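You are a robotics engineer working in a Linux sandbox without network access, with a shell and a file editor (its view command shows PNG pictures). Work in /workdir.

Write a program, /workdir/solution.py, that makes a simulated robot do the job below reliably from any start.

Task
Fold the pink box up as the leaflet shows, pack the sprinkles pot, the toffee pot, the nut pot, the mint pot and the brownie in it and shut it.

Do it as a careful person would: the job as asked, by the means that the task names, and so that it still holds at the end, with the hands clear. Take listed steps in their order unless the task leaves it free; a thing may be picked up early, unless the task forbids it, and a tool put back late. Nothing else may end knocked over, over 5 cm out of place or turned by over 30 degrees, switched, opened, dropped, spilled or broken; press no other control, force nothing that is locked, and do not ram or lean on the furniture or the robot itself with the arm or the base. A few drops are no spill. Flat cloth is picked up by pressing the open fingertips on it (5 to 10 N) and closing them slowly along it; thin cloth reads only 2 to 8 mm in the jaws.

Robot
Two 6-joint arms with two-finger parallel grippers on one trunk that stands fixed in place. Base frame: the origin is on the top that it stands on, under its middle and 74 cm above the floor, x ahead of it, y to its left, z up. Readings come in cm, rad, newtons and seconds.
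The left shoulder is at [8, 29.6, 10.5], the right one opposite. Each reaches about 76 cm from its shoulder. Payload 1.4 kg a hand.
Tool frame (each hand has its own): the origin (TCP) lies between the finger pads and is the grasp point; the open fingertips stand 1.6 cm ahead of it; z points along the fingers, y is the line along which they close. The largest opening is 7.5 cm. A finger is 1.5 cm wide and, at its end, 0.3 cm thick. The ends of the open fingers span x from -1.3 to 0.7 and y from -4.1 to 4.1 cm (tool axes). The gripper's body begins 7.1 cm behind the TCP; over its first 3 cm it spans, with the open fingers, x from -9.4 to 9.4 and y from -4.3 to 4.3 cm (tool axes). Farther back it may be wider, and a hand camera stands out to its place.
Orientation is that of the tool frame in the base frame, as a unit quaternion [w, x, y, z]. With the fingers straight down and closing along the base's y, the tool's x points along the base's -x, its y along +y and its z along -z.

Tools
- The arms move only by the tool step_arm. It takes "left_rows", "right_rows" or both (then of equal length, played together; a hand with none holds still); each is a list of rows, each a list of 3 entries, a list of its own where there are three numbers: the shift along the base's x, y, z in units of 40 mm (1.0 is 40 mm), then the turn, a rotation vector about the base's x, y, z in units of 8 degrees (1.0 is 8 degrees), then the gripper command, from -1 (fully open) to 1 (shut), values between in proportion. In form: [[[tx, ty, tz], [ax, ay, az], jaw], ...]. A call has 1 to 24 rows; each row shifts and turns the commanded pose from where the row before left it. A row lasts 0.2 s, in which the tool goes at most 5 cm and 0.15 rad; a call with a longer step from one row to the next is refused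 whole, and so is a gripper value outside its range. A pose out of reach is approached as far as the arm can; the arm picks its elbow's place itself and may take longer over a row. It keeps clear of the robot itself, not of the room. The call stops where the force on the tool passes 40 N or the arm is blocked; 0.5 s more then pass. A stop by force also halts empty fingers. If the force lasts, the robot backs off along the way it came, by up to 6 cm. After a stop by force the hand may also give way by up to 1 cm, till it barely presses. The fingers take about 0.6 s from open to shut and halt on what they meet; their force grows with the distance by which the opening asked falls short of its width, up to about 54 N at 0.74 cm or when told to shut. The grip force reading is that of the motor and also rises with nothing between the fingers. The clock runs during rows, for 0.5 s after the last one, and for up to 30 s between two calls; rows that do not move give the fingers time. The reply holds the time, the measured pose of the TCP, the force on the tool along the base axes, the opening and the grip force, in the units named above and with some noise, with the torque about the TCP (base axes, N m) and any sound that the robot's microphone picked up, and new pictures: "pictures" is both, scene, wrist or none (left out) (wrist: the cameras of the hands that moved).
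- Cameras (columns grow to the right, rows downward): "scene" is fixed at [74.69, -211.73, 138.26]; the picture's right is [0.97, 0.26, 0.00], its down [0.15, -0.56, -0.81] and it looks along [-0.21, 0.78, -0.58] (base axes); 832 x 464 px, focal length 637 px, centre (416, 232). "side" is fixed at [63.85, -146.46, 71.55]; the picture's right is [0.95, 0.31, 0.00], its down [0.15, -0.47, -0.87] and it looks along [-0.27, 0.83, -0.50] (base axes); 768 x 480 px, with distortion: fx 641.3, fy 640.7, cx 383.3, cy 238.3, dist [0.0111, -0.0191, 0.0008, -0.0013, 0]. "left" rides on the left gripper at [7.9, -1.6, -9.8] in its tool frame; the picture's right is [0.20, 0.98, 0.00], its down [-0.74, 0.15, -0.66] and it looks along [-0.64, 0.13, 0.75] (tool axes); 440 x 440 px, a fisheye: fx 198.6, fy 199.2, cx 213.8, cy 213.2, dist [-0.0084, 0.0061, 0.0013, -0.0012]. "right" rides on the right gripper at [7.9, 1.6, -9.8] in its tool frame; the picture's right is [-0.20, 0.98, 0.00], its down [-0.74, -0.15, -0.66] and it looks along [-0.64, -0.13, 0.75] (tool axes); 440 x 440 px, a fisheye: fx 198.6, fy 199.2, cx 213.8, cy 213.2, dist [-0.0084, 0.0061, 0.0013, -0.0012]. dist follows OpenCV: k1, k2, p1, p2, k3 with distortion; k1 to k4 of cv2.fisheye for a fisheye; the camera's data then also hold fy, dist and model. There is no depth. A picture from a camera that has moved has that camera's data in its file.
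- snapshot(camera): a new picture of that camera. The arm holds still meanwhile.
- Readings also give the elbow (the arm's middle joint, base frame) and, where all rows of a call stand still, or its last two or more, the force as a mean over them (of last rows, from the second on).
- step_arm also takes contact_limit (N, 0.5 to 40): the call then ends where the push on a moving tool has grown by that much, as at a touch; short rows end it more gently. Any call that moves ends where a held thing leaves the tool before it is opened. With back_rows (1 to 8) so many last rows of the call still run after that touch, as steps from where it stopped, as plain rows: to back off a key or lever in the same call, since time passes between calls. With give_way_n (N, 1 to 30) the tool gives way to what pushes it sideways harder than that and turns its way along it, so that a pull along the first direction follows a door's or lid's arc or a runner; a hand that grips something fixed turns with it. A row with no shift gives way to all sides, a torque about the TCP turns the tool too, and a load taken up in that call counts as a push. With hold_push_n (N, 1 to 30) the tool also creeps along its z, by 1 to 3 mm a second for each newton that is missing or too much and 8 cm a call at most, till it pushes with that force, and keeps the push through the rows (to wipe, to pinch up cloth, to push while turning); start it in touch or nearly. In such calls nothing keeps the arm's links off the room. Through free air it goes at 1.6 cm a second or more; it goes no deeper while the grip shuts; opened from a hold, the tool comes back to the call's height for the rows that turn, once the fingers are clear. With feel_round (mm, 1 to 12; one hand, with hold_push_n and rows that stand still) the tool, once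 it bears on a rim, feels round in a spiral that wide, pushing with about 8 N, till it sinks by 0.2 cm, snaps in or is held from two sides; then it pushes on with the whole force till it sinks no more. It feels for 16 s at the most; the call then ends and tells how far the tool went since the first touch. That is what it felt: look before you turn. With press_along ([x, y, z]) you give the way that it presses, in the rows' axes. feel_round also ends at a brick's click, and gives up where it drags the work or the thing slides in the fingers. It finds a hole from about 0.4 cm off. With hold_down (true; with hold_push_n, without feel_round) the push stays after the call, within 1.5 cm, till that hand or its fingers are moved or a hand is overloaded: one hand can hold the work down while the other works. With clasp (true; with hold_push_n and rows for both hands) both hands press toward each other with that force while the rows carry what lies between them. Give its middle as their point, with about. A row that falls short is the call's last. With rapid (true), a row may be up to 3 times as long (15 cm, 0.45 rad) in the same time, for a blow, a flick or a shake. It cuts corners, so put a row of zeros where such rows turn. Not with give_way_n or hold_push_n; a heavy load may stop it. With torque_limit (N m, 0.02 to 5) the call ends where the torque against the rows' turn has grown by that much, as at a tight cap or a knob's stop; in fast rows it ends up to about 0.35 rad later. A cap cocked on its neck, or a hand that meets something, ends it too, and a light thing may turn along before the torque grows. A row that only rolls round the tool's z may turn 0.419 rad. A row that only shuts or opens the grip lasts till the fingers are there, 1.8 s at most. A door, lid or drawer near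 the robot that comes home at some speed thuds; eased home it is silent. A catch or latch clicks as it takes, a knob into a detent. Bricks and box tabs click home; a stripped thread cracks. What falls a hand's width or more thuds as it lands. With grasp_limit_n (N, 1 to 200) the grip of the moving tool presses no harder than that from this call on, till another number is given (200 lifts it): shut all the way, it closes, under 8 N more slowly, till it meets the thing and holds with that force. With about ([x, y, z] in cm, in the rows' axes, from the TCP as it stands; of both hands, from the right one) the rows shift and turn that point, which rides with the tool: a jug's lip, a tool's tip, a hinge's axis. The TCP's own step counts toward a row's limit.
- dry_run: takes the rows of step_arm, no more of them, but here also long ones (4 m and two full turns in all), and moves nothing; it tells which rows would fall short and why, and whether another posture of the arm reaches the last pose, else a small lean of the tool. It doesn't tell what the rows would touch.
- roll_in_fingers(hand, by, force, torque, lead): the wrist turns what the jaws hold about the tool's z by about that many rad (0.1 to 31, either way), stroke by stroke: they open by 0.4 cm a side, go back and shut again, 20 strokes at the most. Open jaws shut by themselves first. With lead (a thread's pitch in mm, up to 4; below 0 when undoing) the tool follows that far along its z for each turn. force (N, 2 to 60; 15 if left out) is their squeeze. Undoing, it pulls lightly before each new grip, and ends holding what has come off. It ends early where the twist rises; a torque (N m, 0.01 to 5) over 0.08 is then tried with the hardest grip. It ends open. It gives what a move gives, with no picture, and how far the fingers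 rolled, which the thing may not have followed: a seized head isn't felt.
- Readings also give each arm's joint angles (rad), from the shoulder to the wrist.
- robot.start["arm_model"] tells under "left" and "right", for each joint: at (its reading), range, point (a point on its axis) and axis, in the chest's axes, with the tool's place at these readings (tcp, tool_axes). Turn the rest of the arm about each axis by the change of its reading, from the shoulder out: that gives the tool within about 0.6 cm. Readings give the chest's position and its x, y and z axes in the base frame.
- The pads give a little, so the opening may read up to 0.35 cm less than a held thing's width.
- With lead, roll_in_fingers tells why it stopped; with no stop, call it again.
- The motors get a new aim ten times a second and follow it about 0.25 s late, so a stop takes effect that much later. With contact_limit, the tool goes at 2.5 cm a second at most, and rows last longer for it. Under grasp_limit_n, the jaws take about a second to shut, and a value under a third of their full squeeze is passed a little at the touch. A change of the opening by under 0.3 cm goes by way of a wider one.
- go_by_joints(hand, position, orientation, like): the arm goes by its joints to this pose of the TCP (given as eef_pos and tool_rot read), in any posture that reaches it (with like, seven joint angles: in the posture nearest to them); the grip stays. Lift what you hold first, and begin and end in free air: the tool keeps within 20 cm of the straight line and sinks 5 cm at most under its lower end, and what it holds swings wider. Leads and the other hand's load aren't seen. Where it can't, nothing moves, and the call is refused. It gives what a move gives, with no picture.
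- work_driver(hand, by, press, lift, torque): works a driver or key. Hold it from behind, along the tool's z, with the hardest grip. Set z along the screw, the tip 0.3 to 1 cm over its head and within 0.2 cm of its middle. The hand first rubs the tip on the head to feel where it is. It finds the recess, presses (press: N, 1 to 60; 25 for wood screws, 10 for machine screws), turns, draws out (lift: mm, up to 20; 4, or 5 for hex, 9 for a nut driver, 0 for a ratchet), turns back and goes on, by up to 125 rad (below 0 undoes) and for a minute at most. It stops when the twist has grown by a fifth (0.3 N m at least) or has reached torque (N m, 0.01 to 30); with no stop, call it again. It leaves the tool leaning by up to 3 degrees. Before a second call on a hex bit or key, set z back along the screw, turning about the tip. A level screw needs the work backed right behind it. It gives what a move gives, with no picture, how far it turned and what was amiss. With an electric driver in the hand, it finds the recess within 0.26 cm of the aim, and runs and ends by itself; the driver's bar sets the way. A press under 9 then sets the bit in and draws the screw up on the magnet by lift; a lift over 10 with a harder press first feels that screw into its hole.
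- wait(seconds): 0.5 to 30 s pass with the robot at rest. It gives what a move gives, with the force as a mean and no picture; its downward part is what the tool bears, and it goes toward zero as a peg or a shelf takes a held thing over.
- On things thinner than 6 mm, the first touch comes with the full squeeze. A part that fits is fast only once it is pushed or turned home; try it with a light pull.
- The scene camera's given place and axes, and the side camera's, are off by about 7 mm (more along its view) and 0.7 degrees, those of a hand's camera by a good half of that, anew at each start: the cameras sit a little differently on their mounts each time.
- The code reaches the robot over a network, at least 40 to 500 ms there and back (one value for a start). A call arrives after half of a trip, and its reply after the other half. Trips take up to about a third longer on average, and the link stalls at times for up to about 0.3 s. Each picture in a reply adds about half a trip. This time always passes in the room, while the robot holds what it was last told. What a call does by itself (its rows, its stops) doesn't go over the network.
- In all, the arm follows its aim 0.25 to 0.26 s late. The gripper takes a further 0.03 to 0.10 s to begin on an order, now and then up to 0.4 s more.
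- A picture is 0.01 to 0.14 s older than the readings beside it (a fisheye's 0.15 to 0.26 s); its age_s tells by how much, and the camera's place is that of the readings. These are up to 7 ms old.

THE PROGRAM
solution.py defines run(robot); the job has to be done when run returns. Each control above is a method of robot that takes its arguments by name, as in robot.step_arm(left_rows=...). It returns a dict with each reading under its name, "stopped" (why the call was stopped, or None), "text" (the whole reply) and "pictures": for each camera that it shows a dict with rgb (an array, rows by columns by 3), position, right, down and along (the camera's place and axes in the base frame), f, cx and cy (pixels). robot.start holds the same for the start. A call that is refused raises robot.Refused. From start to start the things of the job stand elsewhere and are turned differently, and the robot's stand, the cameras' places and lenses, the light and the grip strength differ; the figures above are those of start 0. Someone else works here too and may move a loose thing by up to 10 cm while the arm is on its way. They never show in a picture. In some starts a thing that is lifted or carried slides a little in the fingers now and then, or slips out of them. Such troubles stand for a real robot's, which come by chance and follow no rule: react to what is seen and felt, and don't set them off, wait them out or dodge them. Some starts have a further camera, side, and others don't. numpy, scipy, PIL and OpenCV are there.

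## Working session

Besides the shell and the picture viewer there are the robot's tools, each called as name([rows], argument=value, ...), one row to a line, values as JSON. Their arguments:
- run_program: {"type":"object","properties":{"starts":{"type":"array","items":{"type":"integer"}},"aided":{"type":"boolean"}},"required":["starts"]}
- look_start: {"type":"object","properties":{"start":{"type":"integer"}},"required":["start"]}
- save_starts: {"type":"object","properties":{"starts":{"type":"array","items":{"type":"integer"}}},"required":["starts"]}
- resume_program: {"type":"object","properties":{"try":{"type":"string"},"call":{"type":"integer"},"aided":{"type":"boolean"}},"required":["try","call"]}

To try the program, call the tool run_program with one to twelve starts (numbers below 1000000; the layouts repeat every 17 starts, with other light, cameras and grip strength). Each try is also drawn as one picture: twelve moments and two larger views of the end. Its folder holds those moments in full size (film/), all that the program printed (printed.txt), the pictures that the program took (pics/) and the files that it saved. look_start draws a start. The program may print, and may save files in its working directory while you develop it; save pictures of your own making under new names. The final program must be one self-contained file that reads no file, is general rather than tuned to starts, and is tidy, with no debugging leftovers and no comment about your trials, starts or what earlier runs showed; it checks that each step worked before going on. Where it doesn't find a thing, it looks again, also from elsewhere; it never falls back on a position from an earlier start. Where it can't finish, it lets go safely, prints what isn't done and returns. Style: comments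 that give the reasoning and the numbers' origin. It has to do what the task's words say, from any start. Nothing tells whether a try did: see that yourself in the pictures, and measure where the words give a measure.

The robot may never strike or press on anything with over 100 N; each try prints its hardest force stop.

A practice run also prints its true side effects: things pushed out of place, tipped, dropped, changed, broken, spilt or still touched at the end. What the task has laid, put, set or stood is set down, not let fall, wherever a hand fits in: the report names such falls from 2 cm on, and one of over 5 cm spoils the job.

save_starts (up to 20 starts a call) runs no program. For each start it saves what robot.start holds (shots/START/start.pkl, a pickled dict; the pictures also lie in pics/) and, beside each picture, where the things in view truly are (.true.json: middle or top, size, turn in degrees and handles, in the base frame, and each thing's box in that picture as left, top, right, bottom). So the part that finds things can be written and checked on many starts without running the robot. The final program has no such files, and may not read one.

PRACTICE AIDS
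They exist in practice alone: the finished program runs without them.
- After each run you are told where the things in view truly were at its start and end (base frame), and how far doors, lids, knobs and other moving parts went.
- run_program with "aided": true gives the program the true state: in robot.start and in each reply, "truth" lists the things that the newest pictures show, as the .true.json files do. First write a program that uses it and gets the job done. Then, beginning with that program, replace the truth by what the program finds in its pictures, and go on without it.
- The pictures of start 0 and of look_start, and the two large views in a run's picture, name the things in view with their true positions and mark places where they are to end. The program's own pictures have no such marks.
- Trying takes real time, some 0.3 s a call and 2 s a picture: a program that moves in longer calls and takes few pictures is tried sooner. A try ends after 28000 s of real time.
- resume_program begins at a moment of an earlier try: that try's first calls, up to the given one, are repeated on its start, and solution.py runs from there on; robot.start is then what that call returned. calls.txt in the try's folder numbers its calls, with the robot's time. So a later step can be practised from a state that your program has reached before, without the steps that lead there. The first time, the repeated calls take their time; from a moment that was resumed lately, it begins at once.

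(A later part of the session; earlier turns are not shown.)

```bash
cd /workdir && cat src/30_fold.py
```

```text
# ---------------------------------------------------------------- looking at the box
def place(s, n, yaw):
    return table(s, n), rot(Z, yaw)


def between(a, b, n=6):
    turn = wrap(bearing(b[1][:, 0]) - bearing(a[1][:, 0]))
    return [(a[0] + (b[0] - a[0]) * t, rot(Z, turn * t) @ a[1]) for t in np.arange(1, n + 1) / n]


def stands(h, box, cm=2.5):
    """Whether the box is at this place, give or take so much at its middle and at the lid's end."""
    return all(np.linalg.norm(h.at(0, y, 0) - box[0] - y * box[1][:, 1]) < cm for y in (0, 22))


def upright(p, tilt=0.0, roll=0.0):
    """Fingers down and tilted outward, camera toward the shoulder."""
    return rot(np.cross(outward(p), Z), tilt) @ frame(-Z, -outward(p)) @ rot(Z, roll)


def glance(h, x, y, z, roll=0.0, over=8.0):
    """A picture with the fingers over this point of the box."""
    p = h.at(x, y, z); h.travel(*hover(p, upright(p, 0 if roll else 12, roll), 0), 7.5, over=over, grasp_limit_n=200)
    return h.view()


def agreement(fits):
    """How much of the model's edges does show, over the least that a true fit gives (so 1 and more is good)."""
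    fits = [f for f in fits if f]
    if not fits: return 0
    hit, plain = (np.concatenate([f[key] for f in fits]) for key in ('hit', 'plain'))
    # A true fit finds 70 % of the outline against the table and 45 % of the rest, a false one 15 %.
    each = [f['hit'].mean() / 0.22 for f in fits if len(f['hit']) > 80]
    return min(each + [(hit * (1 + plain)).sum() / max(40, np.where(plain, 1.2, 0.28).sum())])


def locate(h, views, moved, **unsure):
    """Fit the box to these views. If it is not where it was left, search the pink in them and in the scene camera's. Returns whether it was there."""
    h.expect(**{name: guesses[0] for name, guesses in unsure.items()}); x, P = h.x.copy(), h.P.copy()
    if agreement(h.study(views, moved, **unsure)) > 1: return True
    h.x, h.P = x.copy(), P.copy(); tried = []
    scene = View(h.picture(h.robot.snapshot(camera='scene')['pictures']['scene']))
    for box in pink_places(views[-1:] + [scene], h.angles, h.box(), 21, 100):
        h.x, h.P = x.copy(), P.copy(); h.put(box); good = agreement(h.study(views[-1:], (1.5, 4), **unsure))
        tried.append((good, h.box()) if good > 0.9 else (0, box))
    h.x, h.P = x, P; h.put(max(tried, key=lambda t: t[0])[1]); h.loosen(1.0, 3); print('   SEARCHED', [t[0] for t in tried])
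    return False


def look(h, y, z=11.0, moved=(1.0, 2.0), **unsure):
    """Look at the box from its left and from its right: one view alone leaves a wall's angle open."""
    h.expect(**{name: guesses[0] for name, guesses in unsure.items()})
    for again in range(3):
        first = math.copysign(70, joints(*h.pose())[0][5])
        views = [glance(h, 0, y, z + 2 * again, roll) for roll in (first, -first)]
        if locate(h, views, moved, **unsure): return views
    raise GiveUp('the box is not to be seen')


def room(h, poses, enough=0.3):
    """How far these poses keep the joints from their stops (rad), and the hand from the table, the leaflet and the other arm (10 cm count as 1)."""
    least = min(enough, *[min(margin(p, R), (p[2] + (BODY @ R[2]).min() - 0.7) / 5, (h.off_leaflet(p + HULL @ R.T).min() - 1) / 10) for p, R, *_ in poses])
    return least if least < 0 else min(least, *[(h.off_other(p, R) - 1.5) / 10 for p, R, *_ in poses[::max(1, len(poses) // 5)]])


def best(h, plans, avoid=None):
    """Of several lists of poses, the index of the one that leaves the most room, also to these points; of equal ones, the first."""
    def spared(plan): return 1 if avoid is None else min(off_hand(avoid, p, R).min() for p, R, *_ in plan) / 8
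    rooms = [min(room(h, plan), spared(plan)) - 0.05 * i / len(plans) for i, plan in enumerate(plans)]; print('plan', where(), int(np.argmax(rooms)), round(max(rooms), 2))
    return int(np.argmax(rooms))


# ---------------------------------------------------------------- side walls
REACH = 1.7
WALLS = place(48, -8, 66)


def pinch_ear(h, side):
    """One finger holds the side wall down, the other takes the ear's end and tilts it up."""
    name = 'earF' + 'LR'[side > 0]; angle = h.angles[name]; top = 44 - angle
    o, u = h.at(side * 10.8, -8.8, 0), h.dir(-Y); axis = np.cross(u, Z)
    def pose(cam, pitch, at, z, lean, gap, press=0.0):
        R = rot(axis, lean) @ rot(-u * np.sign(cam @ axis), pitch) @ frame(-Z, cam)
        tip = o + at * u + Z * (z + 0.45 * abs(R[2, 0]) + max(0, 0.3 * math.sin(math.radians(lean))))
        return loaded(tip + gap / 2 * rot(axis, lean) @ u - REACH * R[:, 2], R, -press * Z, tip)
    ways = [(h.dir(c * X), pitch) for pitch in (0, 8, -8, 16, -16) for c in (-side, side)]
    way = ways[best(h, [[pose(*w, -1, 4, -3, 7.4), pose(*w, -1, 0, top, 6)] for w in ways])]
    p, R = pose(*way, -1, 1.3 + 5 * math.sin(math.radians(angle)), -3, 7.45)
    h.travel(p + 1.5 * Z, R, 7.45, over=7); h.settle(p, R)
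    h.go(*pose(*way, -1, 0, -3, 7.45), speed=0.5, trimmed=True)
    h.go(*pose(*way, -1.2, 0, -3, 1 + 5.92 * math.cos(math.radians(angle))), 0, rest=2, grasp_limit_n=11, trimmed=True)
    gap = min(h.opening, 7)
    h.move([(*pose(*way, -1 + 0.6 * t, 0.35, top * t, gap - 0.8 * t, 12), 0) for t in (0.2, 0.4, 0.6, 0.8, 1)], turn=8, trimmed=True)
    p, R = h.pose(); h.go(p - 0.5 * R[:, 2] + 0.3 * Z, R, 7.5, grasp_limit_n=200)
    h.go(p - 3 * R[:, 2] + 3 * Z)


def lift_side(h, side, to):
    """Clamp the raised ear across its two edges: it is a lever for the side wall, and a handle for the blank."""
    wall, ear = 'side' + 'LR'[side > 0], 'earF' + 'LR'[side > 0]
    p = (side * 11.33, -8.8 - 3.5 * math.cos(math.radians(h.angles[ear])), 2.2)
    grips = [rot(-X, pitch) @ frame(-Z, Y) for pitch in (8, 14, 2, 20)]
    R = grips[best(h, [[h.on(wall, p, R), h.on(wall, p, R, to, **{wall: 62})] for R in grips])]
    q, Q = h.on(wall, p, R)
    h.travel(q + 3 * Z, Q, 6.5, over=7); h.settle(q + 0.4 * Z, Q, within=0.2)
    h.go(q, Q, trimmed=True); h.go(None, None, 0, rest=2, grasp_limit_n=40, trimmed=True)
    if not stands(h, to, 0.1):
        h.move([(*h.on(wall, p, R, b), 0) for b in between(h.box(), to)], speed=1.5, turn=4, trimmed=True); h.put(to)
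    h.move([(*h.on(wall, p, R, **{wall: a}), 0) for a in (10, 20, 30, 40, 50, 62, 50, 40, 30)], turn=6, trimmed=True)
    h.go(None, None, 6.5, grasp_limit_n=200, trimmed=True)
    q, Q = h.pose(); h.go(q - 5 * Q[:, 2])


WIDTH = {'side': 5.15, 'wing': 4.35, 'flap': 4.2}


def astride(name, along, pitch, cam, wall, hand, gap, depth=2.1):
    """A pose on the flat parent panel: the jaws lie astride this panel's free edge, turned about its crease by `hand`,
    and the outer pad's tip touches the panel, which is turned by `wall`, so deep below that edge."""
    at, axis = axis_of(name); out = np.cross(Z, axis)
    R = rot(axis, hand) @ frame(rot(Z, pitch) @ -out, cam * axis)
    tip = at + along * axis + rot(axis, wall) @ ((WIDTH[name[:4]] - depth) * out - CARD / 2 * Z)
    return tip + rot(axis, hand) @ Z * gap / 2 - REACH * R[:, 2], R


# The hand's lean and gap while the outer finger goes over the crease to the one that presses on the card.
FLATTEN = ((10, 6.8), (20, 6.1), (30, 5.4), (32, 4.7), (32, 4.0), (32, 3.2), (29, 2.4), (21, 1.9), (10, 1.5))


def flatten(h, name, spots, steps=len(FLATTEN)):
    """Fold an upright panel flat on its parent: one finger holds that down, just beyond the panel's sweep."""
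    at, axis = axis_of(name); out = np.cross(Z, axis); width = WIDTH[name[:4]]; c, B = h.box()
    anchor = min(width + 0.8, 7.0 - width * math.cos(math.radians(h.angles[name])))
    def pose(along, pitch, cam, lean, gap, z=0.0, press=0.0):
        R = rot(axis, lean) @ rot(out, pitch) @ frame(-Z, cam * axis)
        tip = at + along * axis - anchor * out + Z * (CARD / 2 + z + 0.45 * abs(R[2, 0]) + 0.3 * math.sin(math.radians(lean)))
        p = tip + gap / 2 * rot(axis, lean) @ out - REACH * R[:, 2]
        return (*loaded(c + B @ p, B @ R, -press * B @ (Z + 0.1 * out), c + B @ tip), gap)
    grips = [(np.array([*spot, 0]) @ axis, pitch, cam) for spot in spots for pitch in (0, 10, -10, 20, -20) for cam in (1, -1)]
    grip = grips[best(h, [[pose(*g, 0, 7.5, 6)] + [pose(*g, *w) for w in FLATTEN] for g in grips])]
    h.travel(*pose(*grip, 0, 7.5, 9), grasp_limit_n=25); h.settle(*pose(*grip, 0, 7.5, 0.8), within=0.2, speed=2)
    h.go(*pose(*grip, 0, 7.5, 0, 16), rest=1, trimmed=True)
    for w in FLATTEN[:steps]:
        h.go(*pose(*grip, *w, 0, 20), turn=8, trimmed=True)
    PEEK(h)
    h.move([pose(*grip, *w, 0, 16) for w in FLATTEN[steps - 2::-1]] + [pose(*grip, 0, 7.5, 0, 8), pose(*grip, 0, 7.5, 9)], turn=8, trimmed=True)


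def fold_side(h, side):
    """Clamp the half-raised side wall and fold it flat on the base, since it springs back by about 75 degrees."""
    wall = 'side' + 'LR'[side > 0]
    up = [(a, a, CARD) for a in np.linspace(45, 153, 11)]
    def pose(grip, *where, **more): return h.on('base', *astride(wall, *grip, *where, **more))
    grips = [(side * 3.2, side * pitch, -side) for pitch in (15, 22, 30, 38)]
    grip = grips[best(h, [[pose(g, *w) for w in up] for g in grips])]
    # The lower finger goes in just under the wall's edge.
    q, Q = pose(grip, 45, 45, CARD); normal = h.dir(-side, 0, 1) / math.sqrt(2); gap = 4.0
    edge = h.on(wall, (side * 13.8, 0, 0), Q)[0]
    start = q + normal * ((edge - q) @ normal - 0.5 + gap / 2) + 0.4 * Q[:, 2]
    h.travel(start - 4 * Q[:, 2], Q, gap, over=7); h.settle(start - 3 * Q[:, 2], Q, within=0.2)
    h.go(start, Q, speed=1.5, trimmed=True)
    h.move([(start + (q - start) / 2, Q, 2.0), (q, Q, 0)], speed=0.5, rest=2, grasp_limit_n=40, trimmed=True)
    h.move([(*pose(grip, *w), 0) for w in up + up[-2:3:-1]], turn=6, trimmed=True)
    h.go(None, None, 3, grasp_limit_n=200, trimmed=True)
    q, Q = h.pose(); h.go(q - 5 * Q[:, 2])


def tipped(box, hinge, degrees):
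    """The box's pose when it is turned about the crease at this y, which stays on the table."""
    c, B = box; at = c + B @ [0, hinge, 0]; H = rot(B[:, 0], degrees)
    return at + H @ (c - at), H @ B


def carry(h, *stations, spots=(0, -5, 5), depth=2.6):
    """Hold the box by a side wall and take it through these poses, each a list of small steps."""
    plans = []
    for side in (-1, 1):
        wall = 'side' + 'LR'[side > 0]
        for y in spots:
            for pitch in (10, 25, 18, -5, -20):
                for cam in (Y, -Y):
                    p, R = (side * (13.8 + REACH - depth), y, CARD / 2), frame(rot(Z, side * pitch) @ (-side * X), cam)
                    plans.append([h.on(wall, p, R, b) for b in [h.box()] + sum(stations, [])])
    (q, Q), *way = plans[best(h, plans)]
    h.travel(q - (depth + 1) * Q[:, 2], Q, 3.5, grasp_limit_n=200); h.go(q, Q, speed=1.5)
    h.go(None, None, 0, rest=2, grasp_limit_n=200)
    for steps in stations:
        h.move([(*w, 0) for w in way[:len(steps)]], speed=1.5, turn=4, rest=1); way = way[len(steps):]
    h.put(stations[-1][-1])
    h.go(None, None, 3)
    q, Q = h.pose(); h.go(q - (depth + 2.4) * Q[:, 2])


# ---------------------------------------------------------------- the second hand
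def call_helper(g, h, x, y):
    """Bring the other hand over this point of the box, and let it see the box for itself."""
    h.draw_in(-50); g.hear(h); g.draw_in(bearing(g.at(-x, y, 0) - SHOULDER))
    views = [g.view()]
    for back, z in ((8, 14), (2, 10.5)):
        p = g.at(-x, y, z); p -= back * outward(p)
        g.travel(*hover(p, upright(p, 20), 0), over=7); views.append(g.view())
    g.learn_mount(views); x, P = g.x.copy(), g.P.copy()
    if agreement(g.study(views, (0, 0))) < 0.8:
        g.x, g.P = x, P
        raise Stopped('the other hand does not find the box')


def hold_down(g, h, x, y, force=14, tilt=36, roll=0):
    """The other hand presses on this point of the card, so that the box stays where it is."""
    call_helper(g, h, x, y)
    tip = g.at(-x, y, CARD)
    R = upright(tip, tilt, roll); p = tip - min(FINGERS[:4] @ R.T, key=lambda q: q[2])
    g.move([(p + 6.5 * Z, R, 0), (p + 2.5 * Z, R, 0)], speed=2, grasp_limit_n=200); g.note_lag()
    g.go(p, R, speed=0.7, trimmed=True); g.go(*loaded(p, R, -force * Z, tip), speed=0.7, turn=2, rest=2, trimmed=True)


def let_go(g):
    p, R = g.pose(); g.go(p + 0.5 * Z, R, speed=1.0, turn=3); g.go(p + 7 * Z, R); g.draw_in()


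# ---------------------------------------------------------------- ears
EARS = place(54, -1, 45)
# The edges of the shut fingers in tool axes, from the tip 5 cm up, as the hand's camera shows them.
FINGERS = np.array([(x, side * (0.3 + 0.2 * d), 1.6 - d) for d in np.arange(0, 5.1, 0.25)
                    for x in (-0.7 - 0.65 * d, 0.7 + 0.08 * d) for side in (-1, 1)])


def touch(point, push, R, depth):
    """The TCP's place when the shut fingers, reaching so far below this point of an upright card's
    top edge, touch it from behind; and the slope of the side that touches."""
    rim = (FINGERS - TIP * Z) @ R.T
    near = (rim[rim[:, 2] < depth] @ push).max()
    return point - depth * Z - near * push - TIP * R[:, 2], (near - (rim[:4] @ push).max()) / depth


def fold_ear(h, side, end, peak):
    """Push the ear round with the shut fingers, far past square."""
    ear = 'ear' + 'FB'[end > 0] + 'LR'[side > 0]; start = h.angles[ear]
    def path(tilt, roll, swing):
        way, slopes = [], []
        for a in (start - 16, *np.linspace(start, peak, 12)):
            point, A = h.on(ear, (side * 13.5, end * 13.1, 0), np.eye(3), **{ear: a})
            R = upright(point, tilt, roll + side * end * swing * (a - peak / 2))
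            p, slope = touch(point, unit(A[:, 2] * [1, 1, 0]), R, 2.4)
            way.append((p, R)); slopes.append(slope)
        return room(h, [(way[0][0] + 3.5 * Z, way[0][1])] + way, 0.2) - 0.2 * np.mean(slopes[4:]) - 0.0005 * abs(tilt), way
    _, way = max((path(tilt, roll, swing) for tilt in (-10, 0, 10, 20, 30) for roll in (-80, -40, 0, 40, 80) for swing in (-0.4, 0, 0.4)), key=lambda w: w[0])
    p, R = way[0]
    h.travel(p + 3.5 * Z, R, 0, grasp_limit_n=200)
    h.move([(*q, 0) for q in way], speed=1.5, rest=1); h.trim(*way[-1], speed=1); PEEK(h)
    h.move([(*q, 0) for q in way[-2:5:-1]] + [(*hover(*way[6], 7), 0)], speed=2)


# ---------------------------------------------------------------- the front wall
FRONT = place(33, 0, 43)


def across(h, y, z, gap, lean, push=(0.0, 0.0), pitch=22):
    """Jaws along the box, with the tip of the leading pad at this place and pushing so hard (y, z)."""
    R = h.box()[1] @ rot(X, lean) @ rot(-Y, pitch) @ frame(-Z, -X); tip = h.at(0.3, y, z + 0.17)
    ahead = h.dir(rot(X, lean) @ Y)
    return (*loaded(tip - gap / 2 * ahead - REACH * R[:, 2], R, h.dir(0, *push), tip), gap)


def on_front(panel, y, z, front, top=0.0, inner=0.0):
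    """Where this point of the flat blank's middle line gets to, and the normal of the panel's outside."""
    Rs, ts = placements(dict(front=front, top=top, inner=inner)); k = NAMES.index(panel)
    return Rs[k] @ [0, y, z] + ts[k], -Rs[k][:, 2]


def square_side(h, side, y=-6.0):
    """Push a side wall upright and let it come back slowly: the crease's friction then keeps it as steep as it can rest."""
    wall = 'side' + 'LR'[side > 0]
    def path(tilt, roll):
        way, slopes = [], []
        for a in np.linspace(52, 104, 7):
            point, _ = h.on(wall, (side * 13.8, y, 0), np.eye(3), **{wall: a}); R = upright(point, tilt, roll)
            p, slope = touch(point, h.dir(-side * X), R, 1.4)
            way.append((p, R, 0)); slopes.append(slope)
        return room(h, [(way[0][0] + 3.5 * Z, way[0][1])] + way, 0.2) - 0.2 * np.mean(slopes) - 0.0005 * abs(tilt), way
    _, way = max((path(tilt, roll) for tilt in (-30, -20, -10, 0, 10, 20) for roll in range(-100, 101, 20)), key=lambda w: w[0])
    p, R, _ = way[0]
    h.travel(p + 3.5 * Z, R, 0, grasp_limit_n=200)
    h.move(way, speed=1.5, rest=1)
    h.move(way[-2:1:-1], speed=0.2); PEEK(h)
    h.withdraw(0, 5)


class SideHold:
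    """The other hand holds its near side wall and presses it on the table; its readings tell if the box slides."""
    def __init__(s, g, y=3.5):
        s.g, s.y, s.p = g, y, (-(13.8 + REACH - 2.8), y, CARD / 2)
        grips = [frame(rot(Z, -pitch) @ X, cam) for pitch in (30, 35, 25) for cam in (Y, -Y)]
        s.R = grips[best(g, [[g.on('sideL', s.p, R), g.on('sideL', s.p, R, sideL=90)] for R in grips])]
        q, Q = g.on('sideL', s.p, s.R)
        g.travel(q - 4 * Q[:, 2], Q, 4.0, grasp_limit_n=200); g.go(q, Q, speed=1.5); g.note_lag()
        g.go(q, Q, 0, rest=2, trimmed=True); s.stand(g.angles['sideL'])

    def stand(s, degrees, force=24):
        g = s.g; way = [g.on('sideL', s.p, s.R, sideL=a) for a in np.linspace(g.angles['sideL'], degrees, 4)[1:]]
        g.move([(*loaded(*w, -force * Z, g.at(-8.65, s.y, 0)), 0) for w in way], speed=1.0, turn=4, rest=1, trimmed=True)
        g.expect(2, sideL=degrees)

    def crease(s, h):
        """The point of the wall's crease under the jaws, and the crease's bearing, as the first hand sees them."""
        s.g.read(h.reply); p, R = s.g.pose(); R = R @ s.R.T
        return MIRROR @ (p + R @ [-8.65 - s.p[0], 0, 0]), bearing(MIRROR @ R[:, 1])

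    def tie(s, h): s.tied = h.box(), s.crease(h)

    def follow(s, h):
        ((c, B), (p0, a0)), (p, a) = s.tied, s.crease(h); H = rot(Z, a - a0)
        h.put((p + H @ (c - p0), H @ B)); print('      follow', B.T @ (h.box()[0] - c), round(a - a0, 1))


def roll_front(h, hold):
    """Push the front wall up against the side that the other hand holds, press the inner wall over the ears, and squeeze the two together."""
    gap = 4.1
    def under(front, lean, gap, more=0.0):
        edge, _ = on_front('inner', -19.8, 0, front); ahead, down = rot(X, lean) @ Y, rot(X, lean) @ -Z
        depth = min(1.5, (edge[2] - 0.55 - gap * ahead[2]) / -down[2])
        tip = edge + depth * down - (0.3 + 0.2 * depth) * ahead + more * Y
        return across(h, tip[1], tip[2], gap, lean)
    def on_inner(bend):
        top = min(0.85 * bend, 85)
        return on_front('inner', np.interp(bend, (40, 90, 180), (-18.3, -18.7, -18.4)), 0, 90.5, top, bend - top)[0]
    def over(ahead, down):
        lean = max(3, 18 - ahead / 5)
        return across(h, on_inner(ahead)[1] - 0.3 * np.clip((100 - ahead) / 20, 0, 1), on_inner(down)[2], gap if ahead < 60 else 5.2, lean)
    def bent():
        p, R = h.pose(); c, B = h.box(); tip = B.T @ (p + REACH * R[:, 2] - c) + (h.opening / 2 + 0.3) * Y
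        return math.degrees(math.atan2(tip[1] + 9.15, tip[2] - 5.5))
    def step(pose): h.track([pose], most=36); hold.follow(h)
    def bend_to(goal):
        for _ in range(14):
            bend = max(0, bent()); print('      bend', round(bend)); PEEK(h)
            if bend > goal: return
            step(over(bend + 18, bend + np.interp(bend, (30, 80), (4, 14))))
        raise Stopped('the inner wall does not go over')
    hold.tie(h); start = h.angles['front']; p, R, _ = under(start, 24, 0, -1.5)
    h.travel(p + 0.3 * Z, R, 0, over=9)
    for front, lean, opening in ((start, 24, 0), (start / 2 + 23, 23, 0), (46, 22, 0), (58, 20, gap), (72, 20, gap)): step(under(front, lean, opening))
    PEEK(h); hold.stand(95); h.read(hold.g.reply); hold.follow(h); PEEK(h)
    step(under(82, 20, gap)); step(over(0, 0)); bend_to(84)
    # The fold has pushed the free side's ear into the tray, where it would wedge the wall. Rocking lets it slide back.
    for _ in range(3):
        bias = h.bias; h.press([over(72, 72)], speed=0.6); h.bias = bias; h.press([over(96, 96)], speed=0.6)
    bend_to(97)
    g = hold.g; p, R = g.pose(); g.go(p, R, speed=1, turn=3); g.go(None, None, 2.5); PEEK(h)
    for bend in (112, 126, 140):
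        tip = on_inner(bend); h.track([across(h, tip[1], tip[2], tip[1] + 9.45, 0)], most=38, grasp_limit_n=40); PEEK(h)
    for force in (20, 26, 30, 26, 30):
        for z in (2.0, 1.5): h.track([across(h, -6.7, z, 2.7, 0)], most=38, grasp_limit_n=200)
        # The tabs ride over the base to their slots and lift the fold as they do, so the hand must not bear down yet.
        p, R = h.pose(); h.go(p, R, rest=1); h.grip(200); PEEK(h)
        # The jaws have drawn the box to where its front, at y = -9.3, lies on the outer pad.
        p, R = h.pose(); c, B = h.box(); h.put((c + B[:, 1] * ((p - c) @ B[:, 1] + 9.3 - max(0.97, h.opening) / 2), B))
        if h.opening > 1.25: continue
        # Rocked about the fold's outer corner, the inner fingertip draws the inner wall down, and the tabs into their slots.
        h.grip(30); h.note_lag(); z = (h.pose()[0] - across(h, -8.33, 0, 0.97, 0)[0])[2]
        for lean, down in ((0, force), (7, force), (14, force), (0, 0)):
            t = math.radians(lean); p, R, _ = across(h, -8.33, z - 0.97 * math.sin(t), 0.97 * math.cos(t) + 3.9 * math.sin(t), -lean, (0, -down))
            h.press([(p, R, 0)], speed=0.5, turn=3, rest=1); PEEK(h)
        # A wall that has not caught springs open and bears on both pads.
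        h.press([(None, None, 1.7)], rest=2, grasp_limit_n=200); PEEK(h)
        if h.squeeze < 1.2: break
    else: raise Stopped('the tabs do not catch in their slots')
    h.go(None, None, 4); h.withdraw(0, 6); PEEK(h)


def seat_tabs(h):
    """Press on the fold's inner crease till both tabs are heard to click into their slots."""
    for y, force in ((-8.5, 24), (-8.3, 28), (-8.7, 28), (-8.1, 30), (-8.5, 32), (-8.9, 30)):
        if h.clicks + h.other.clicks >= 2: break
        h.settle(*across(h, y, 6.2, 0, 0), within=0.1, speed=1.5); h.go(*across(h, y, 5.3, 0, 0), speed=0.5, trimmed=True)
        h.press([across(h, y, 5.45, 0, 0, (0, -force))], speed=0.5, turn=2, rest=2); PEEK(h)
        h.go(*across(h, y, 5.6, 0, 0), speed=0.5, turn=2, trimmed=True); h.withdraw(0, 2)
    return h.clicks + h.other.clicks >= 2
```

```bash
cd /workdir && cat dev/off.py dev/ed.py && ls runs/076_start37 | head -30 && grep -n -E "FAILED|ABORT|SEARCHED|DONE|saved|stock|fit" runs/076_start37/log.txt | tail -22 | cut -c1-260; grep -n -B3 -A3 "other arm" runs/076_start47/log.txt | cut -c1-220 | head -40
```

```text
import sys,glob,json,pickle,cv2; sys.path.insert(0,'dev'); sys.path.insert(0,'.')
import numpy as np, cam, solution as S
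S.MOCK=1
class R0:
    Refused=Exception
    def __init__(s): s.start=cam.start(9)
def hand(run,tag,k=0):
    n,d,more=pickle.load(open(f'runs/{run}/state_{tag}.pkl','rb')); e=d[k]
    h=S.Hand(R0(),e['name']); h.reply=h.robot.start; v=h.view(False); h.mount=v.mount; h.__dict__.update(e); h.robot.n=0
    return h,[S.Thing(*t) for t in more['things']]
def view(h,path,opening=7.5):
    pic=json.load(open(path[:-4]+'.json')); pic['rgb']=cv2.imread(path)[...,::-1].copy()
    for k in('position','right','down','along'): pic[k]=np.array(pic[k])
    told=S.Camera(h.picture(pic)); R=told.R@h.mount[1].T; h.read_R=R; h.read_p=told.p-R@h.mount[0]; h.opening=opening
    h.reply={'pictures':{h.name:pic}}; return h.view(False)
def sub(path,*pairs):
    s=open(path).read()
    for a,b in pairs:
        assert s.count(a)>=1,(path,a); s=s.replace(a,b)
    open(path,'w').write(s)
calls.txt
film
film.png
fit004.jpg
fit006.jpg
fit008.jpg
fit010.jpg
fit012.jpg
fit014.jpg
fit016.jpg
fit095.jpg
fit107.jpg
fit122.jpg
fit135.jpg
fit147.jpg
fit163.jpg
fit177.jpg
fit191.jpg
fit202.jpg
fit211.jpg
fit224.jpg
fit234.jpg
fit243.jpg
fit252.jpg
fit268.jpg
fit279.jpg
fit290.jpg
fit299.jpg
fit305.jpg
fit384.jpg
714:#660    fit r 0/48+32/244 0/24+17/236 A=0.2 box[ 31.5 -35.3] 32.6  | T: BOX[19.9,-36.1,3.1] -35 tilt17 back=3 earBL=76 earBR=24 earFR=90 front=90 inner=101 sideL=89 sideR=88 top=78
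715:#661    fit r 4/26+50/249 A=0.6 box[ 19.5 -34.8] -45.3  | T: BOX[19.9,-36.1,3.1] -35 tilt17 back=3 earBL=76 earBR=24 earFR=90 front=90 inner=101 sideL=89 sideR=88 top=78
716:#661    fit r 1/26+38/247 A=0.4 box[ 18.8 -33.6] -59.6  | T: BOX[19.9,-36.1,3.1] -35 tilt17 back=3 earBL=76 earBR=24 earFR=90 front=90 inner=101 sideL=89 sideR=88 top=78
717:#661    fit r 3/15+52/197 A=0.8 box[ 22.4 -32.1] -25.6  | T: BOX[19.9,-36.1,3.1] -35 tilt17 back=3 earBL=76 earBR=24 earFR=90 front=90 inner=101 sideL=89 sideR=88 top=78
718:   SEARCHED [0, 0, 0]
719:#662r take_stock:1429 t=1467 box[ 0.21 -0.06 14.02] err[ 0.19 -0.07  0.02] r[ 0.2 -0.1 -0.6] F[2. 1. 1.] o=7.45/7.50 g=0.1  
720:   !! margin -0.02 row 11 of 32 take_stock:1429 [-0.33 -0.26  2.    1.45  1.6   0.23] [ 0.02 -0.   -0.01 -0.02 -0.02 -0.01 -0.    0.01] [ 20.45 -34.45  13.95]
721:#665r take_stock:1429 t=1476 box[-0.03 -0.07 14.15] err[-0.04 -0.08  0.15] r[ 0.6 -0.3 -0.7] F[ 1. -0.  1.] o=7.45/7.50 g=0.1  
722:#666    fit r 6/23+32/221 0/23+31/163 A=0.5 box[ 20.2 -33.4] -40.9  | T: BOX[20.0,-36.1,3.1] -35 tilt17 back=3 earBL=76 earFL=90 earFR=90 front=90 inner=101 sideL=89 sideR=88 top=78
723:#667    fit r 0/3+41/182 A=0.8 box[ 22.6 -35.1] -31.8  | T: BOX[20.0,-36.1,3.1] -35 tilt17 back=3 earBL=76 earFL=90 earFR=90 front=90 inner=101 sideL=89 sideR=88 top=78
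724:#667    fit r 0/2+33/151 A=0.7 box[ 20.  -33.4] -48.3  | T: BOX[20.0,-36.1,3.1] -35 tilt17 back=3 earBL=76 earFL=90 earFR=90 front=90 inner=101 sideL=89 sideR=88 top=78
725:#667    fit r 4/12+26/219 A=0.4 box[ 21.3 -35.1] -20.8  | T: BOX[20.0,-36.1,3.1] -35 tilt17 back=3 earBL=76 earFL=90 earFR=90 front=90 inner=101 sideL=89 sideR=88 top=78
726:   SEARCHED [0, 0, 0]
727:#668r take_stock:1429 t=1485 box[-0.28 -0.17 16.13] err[-0.29 -0.18  0.13] r[ 0.4  0.3 -0.8] F[-2. -0. -2.] o=7.45/7.50 g=0.1  
728:   !! margin 0.0 row 21 of 34 take_stock:1429 [-0.35 -0.29  1.94  1.47  1.6   0.28] [0.02 0.01 0.   0.   0.   0.01 0.04 0.05] [ 20.96 -34.57  15.75]
729:#671r take_stock:1429 t=1495 box[-0.06 -0.39 16.15] err[-0.08 -0.39  0.15] r[-0.6 -0.2  1. ] F[0. 0. 0.] o=7.45/7.50 g=0.0  
730:#672    fit r 7/15+47/259 3/27+31/256 A=0.5 box[ 23.3 -35.6] -35.6  | T: BOX[20.0,-36.1,3.1] -35 tilt17 back=3 earBL=76 earFL=90 earFR=90 front=90 inner=101 sideL=89 sideR=88 top=78
731:#673    fit r 8/25+59/256 A=0.7 box[ 20.  -34.2] -38.9  | T: BOX[20.0,-36.1,3.1] -35 tilt17 back=3 earBL=76 earFL=90 earFR=90 front=90 inner=101 sideL=89 sideR=88 top=78
732:#673    fit r 2/8+39/177 A=0.7 box[ 23.5 -29.9] -26.2  | T: BOX[20.0,-36.1,3.1] -35 tilt17 back=3 earBL=76 earFL=90 earFR=90 front=90 inner=101 sideL=89 sideR=88 top=78
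733:#673    fit r 3/23+49/273 A=0.5 box[ 20.2 -33.7] -54.6  | T: BOX[20.0,-36.1,3.1] -35 tilt17 back=3 earBL=76 earFL=90 earFR=90 front=90 inner=101 sideL=89 sideR=88 top=78
734:   SEARCHED [0, 0, 0]
735:ABORT GiveUp('the box is not to be seen') ['job:1746', 'whole_job:1621', 'shut_lid:1607', 'pack:1443', 'take_stock:1429', 'look:924']
64-#55r grip:532        t=108 box[20.06 -0.95  2.39] err[-0.06  0.01 -0.01] r[ 0.1  0.3 -0.1] F[ 1. -0.  2.] o=4.47/0.00 g=14.2  
65-#56r move_thing:1344 t=112 box[36.89 29.75  7.24] err[0.25 0.25 0.21] r[ 0.6 -0.7 -0.2] F[-4. -1. -1.] o=4.47/0.00 g=14.2  
66-#57r move_thing:1344 t=113 box[36.38 29.56  5.94] err[-0.27  0.06  0.27] r[ 0.3  0.5 -0.2] F[-0. -0.  0.] o=4.47/0.00 g=14.0  
67:#58r move_thing:1344 t=114 box[36.57 29.6   5.22] err[0. 0. 0.] r[0. 0. 0.] F[-1.  1.  2.] o=4.47/0.00 g=14.7  ['right hand out of reach, approached as far as the arm can: row 1 (row 1: the arm would meet the other ar
68-FAILED move_thing was stopped: out of reach
69-#59    peek BOX[26.5,-34.3,0.2] 55 tilt0
70-#60r get_clear:1493  t=116 box[36.64 29.63  5.08] err[ 0.09  0.04 -0.12] r[-0.1 -0.4  0.3] F[ 0. -0.  1.] o=5.77/5.77 g=0.2  
--
417-#376    peek BOX[23.8,-24.0,0.2] 45 tilt0 earBR=88 earFL=90 earFR=90 front=90 inner=111 sideL=88 sideR=88 top=69
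418-#377r roll_front:1230 t=820 box[-0.38 -8.56  3.04] err[ 1.74 -1.05  0.87] r[-1.9 -4.7 -0.3] F[ 2. -3. 21.] o=1.1/0.00 g=30.6  
419-#378    peek BOX[23.8,-24.0,0.2] 45 tilt0 earBR=88 earFL=90 earFR=90 front=90 inner=106 sideL=88 sideR=88 top=74
420:   !! other arm 2.2 row 1 of 2 right roll_front:1230
421-#379r roll_front:1230 t=822 box[-0.42 -8.24  2.9 ] err[ 1.99 -1.22  1.06] r[-2.4 -5.2 -0.2] F[-2. -7. 19.] o=1.52/0.00 g=31.3  ['heard: click, click']
422-#380    peek BOX[23.5,-23.8,0.2] 45 tilt0 earBR=88 earFL=90 earFR=90 front=90 inner=101 sideL=89 sideR=89 top=80
423:   !! other arm 2.4 row 0 of 7 right roll_front:1230
424-#381r roll_front:1230 t=825 box[-0.47 -9.09  3.34] err[-0.01 -0.17  0.09] r[-0.3 -0.3 -0.4] F[-1.  1.  1.] o=0.89/0.00 g=29.3  
425-#382    peek BOX[23.8,-24.4,0.3] 45 tilt1 earBR=88 earFL=90 earFR=90 front=90 inner=102 sideL=89 sideR=89 top=79
426-#383r roll_front:1232 t=828 box[-0.49 -8.97  3.34] err[-0.02 -0.05  0.1 ] r[-0.2 -0.1 -0.2] F[-0.  1.  0.] o=1.69/1.70 g=0.0  
--
641-#593r move_thing:1347 t=1332 box[3.89 5.47 2.56] err[-0.14  0.27  0.08] r[0.3 0.4 0.5] F[ 0. -2.  1.] o=5.6/5.60 g=0.0  
642-#594r move_thing:1347 t=1334 box[4.05 4.88 9.1 ] err[ 0.02 -0.3  -0.1 ] r[-0.7  0.1  0.4] F[-0.  0. -2.] o=5.6/5.60 g=0.0  
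643-   room 0.74 0.37
644:   !! other arm 0.5 row 29 of 31 right move_thing:1332
645:#596r move_thing:1332 t=1344 box[37.82 70.02 10.52] err[0. 0. 0.] r[0. 0. 0.] F[-4. -2. -0.] o=7.52/7.50 g=0.0  ['right hand out of reach, approached as far as the arm can: row 7 (row 7: the arm would meet the other 
646:   !! other arm 0.5 row 0 of 1 right move_thing:1332
647-#597r move_thing:1332 t=1346 box[37.85 70.   11.16] err[ 0.05 -0.02  0.01] r[-0.  -0.3 -0. ] F[-5. -2. -1.] o=7.52/7.50 g=0.0  
648-REFUSED it found no way there; nothing moved
649:   !! other arm 0.5 row 0 of 3 right move_thing:1332
650:#599r move_thing:1332 t=1347 box[37.18 69.8  10.4 ] err[0. 0. 0.] r[0. 0. 0.] F[2. 1. 2.] o=7.52/7.50 g=0.2  ['right hand out of reach, approached as far as the arm can: row 3 (row 3: the arm would meet the other arm
651:   !! other arm 0.6 row 0 of 1 right move_thing:1332
652-#600r move_thing:1332 t=1348 box[37.61 69.9  11.27] err[0.45 0.11 0.13] r[ 0.4 -1.2  0. ] F[-3. -2. -2.] o=7.52/7.50 g=0.1  
653-#601r anchor:484      t=1350 box[37.3  69.9  11.12] err[ 0.14  0.1  -0.02] r[ 0.  -0.4  0.1] F[2. 1. 1.] o=7.52/7.50 g=0.1  
654:   !! other arm 0.5 row 1 of 3 right move_thing:1332
655:#602r move_thing:1332 t=1351 box[37.46 69.9  10.7 ] err[0. 0. 0.] r[0. 0. 0.] F[-1.  0.  1.] o=7.52/7.50 g=0.2  ['right hand out of reach, approached as far as the arm can: row 3 (row 3: the arm would meet the other 
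656-FAILED move_thing was stopped: out of reach
657-#603    peek BOX[50.0,-64.1,0.2] 47 tilt0
658:   !! other arm 0.5 row 0 of 1 right take_stock:1429
659-#604r take_stock:1429 t=1353 box[37.47 69.9  10.59] err[ 0.02  0.01 -0.1 ] r[-0.1  0.1 -0. ] F[1. 0. 0.] o=7.52/7.50 g=0.0  
660-#605r anchor:484      t=1354 box[37.48 69.93 10.66] err[ 0.04  0.04 -0.03] r[-0.  -0.1  0.1] F[-3. -1. -1.] o=7.52/7.50 g=0.1  
661:   !! other arm 0.5 row 0 of 34 right take_stock:1429
```

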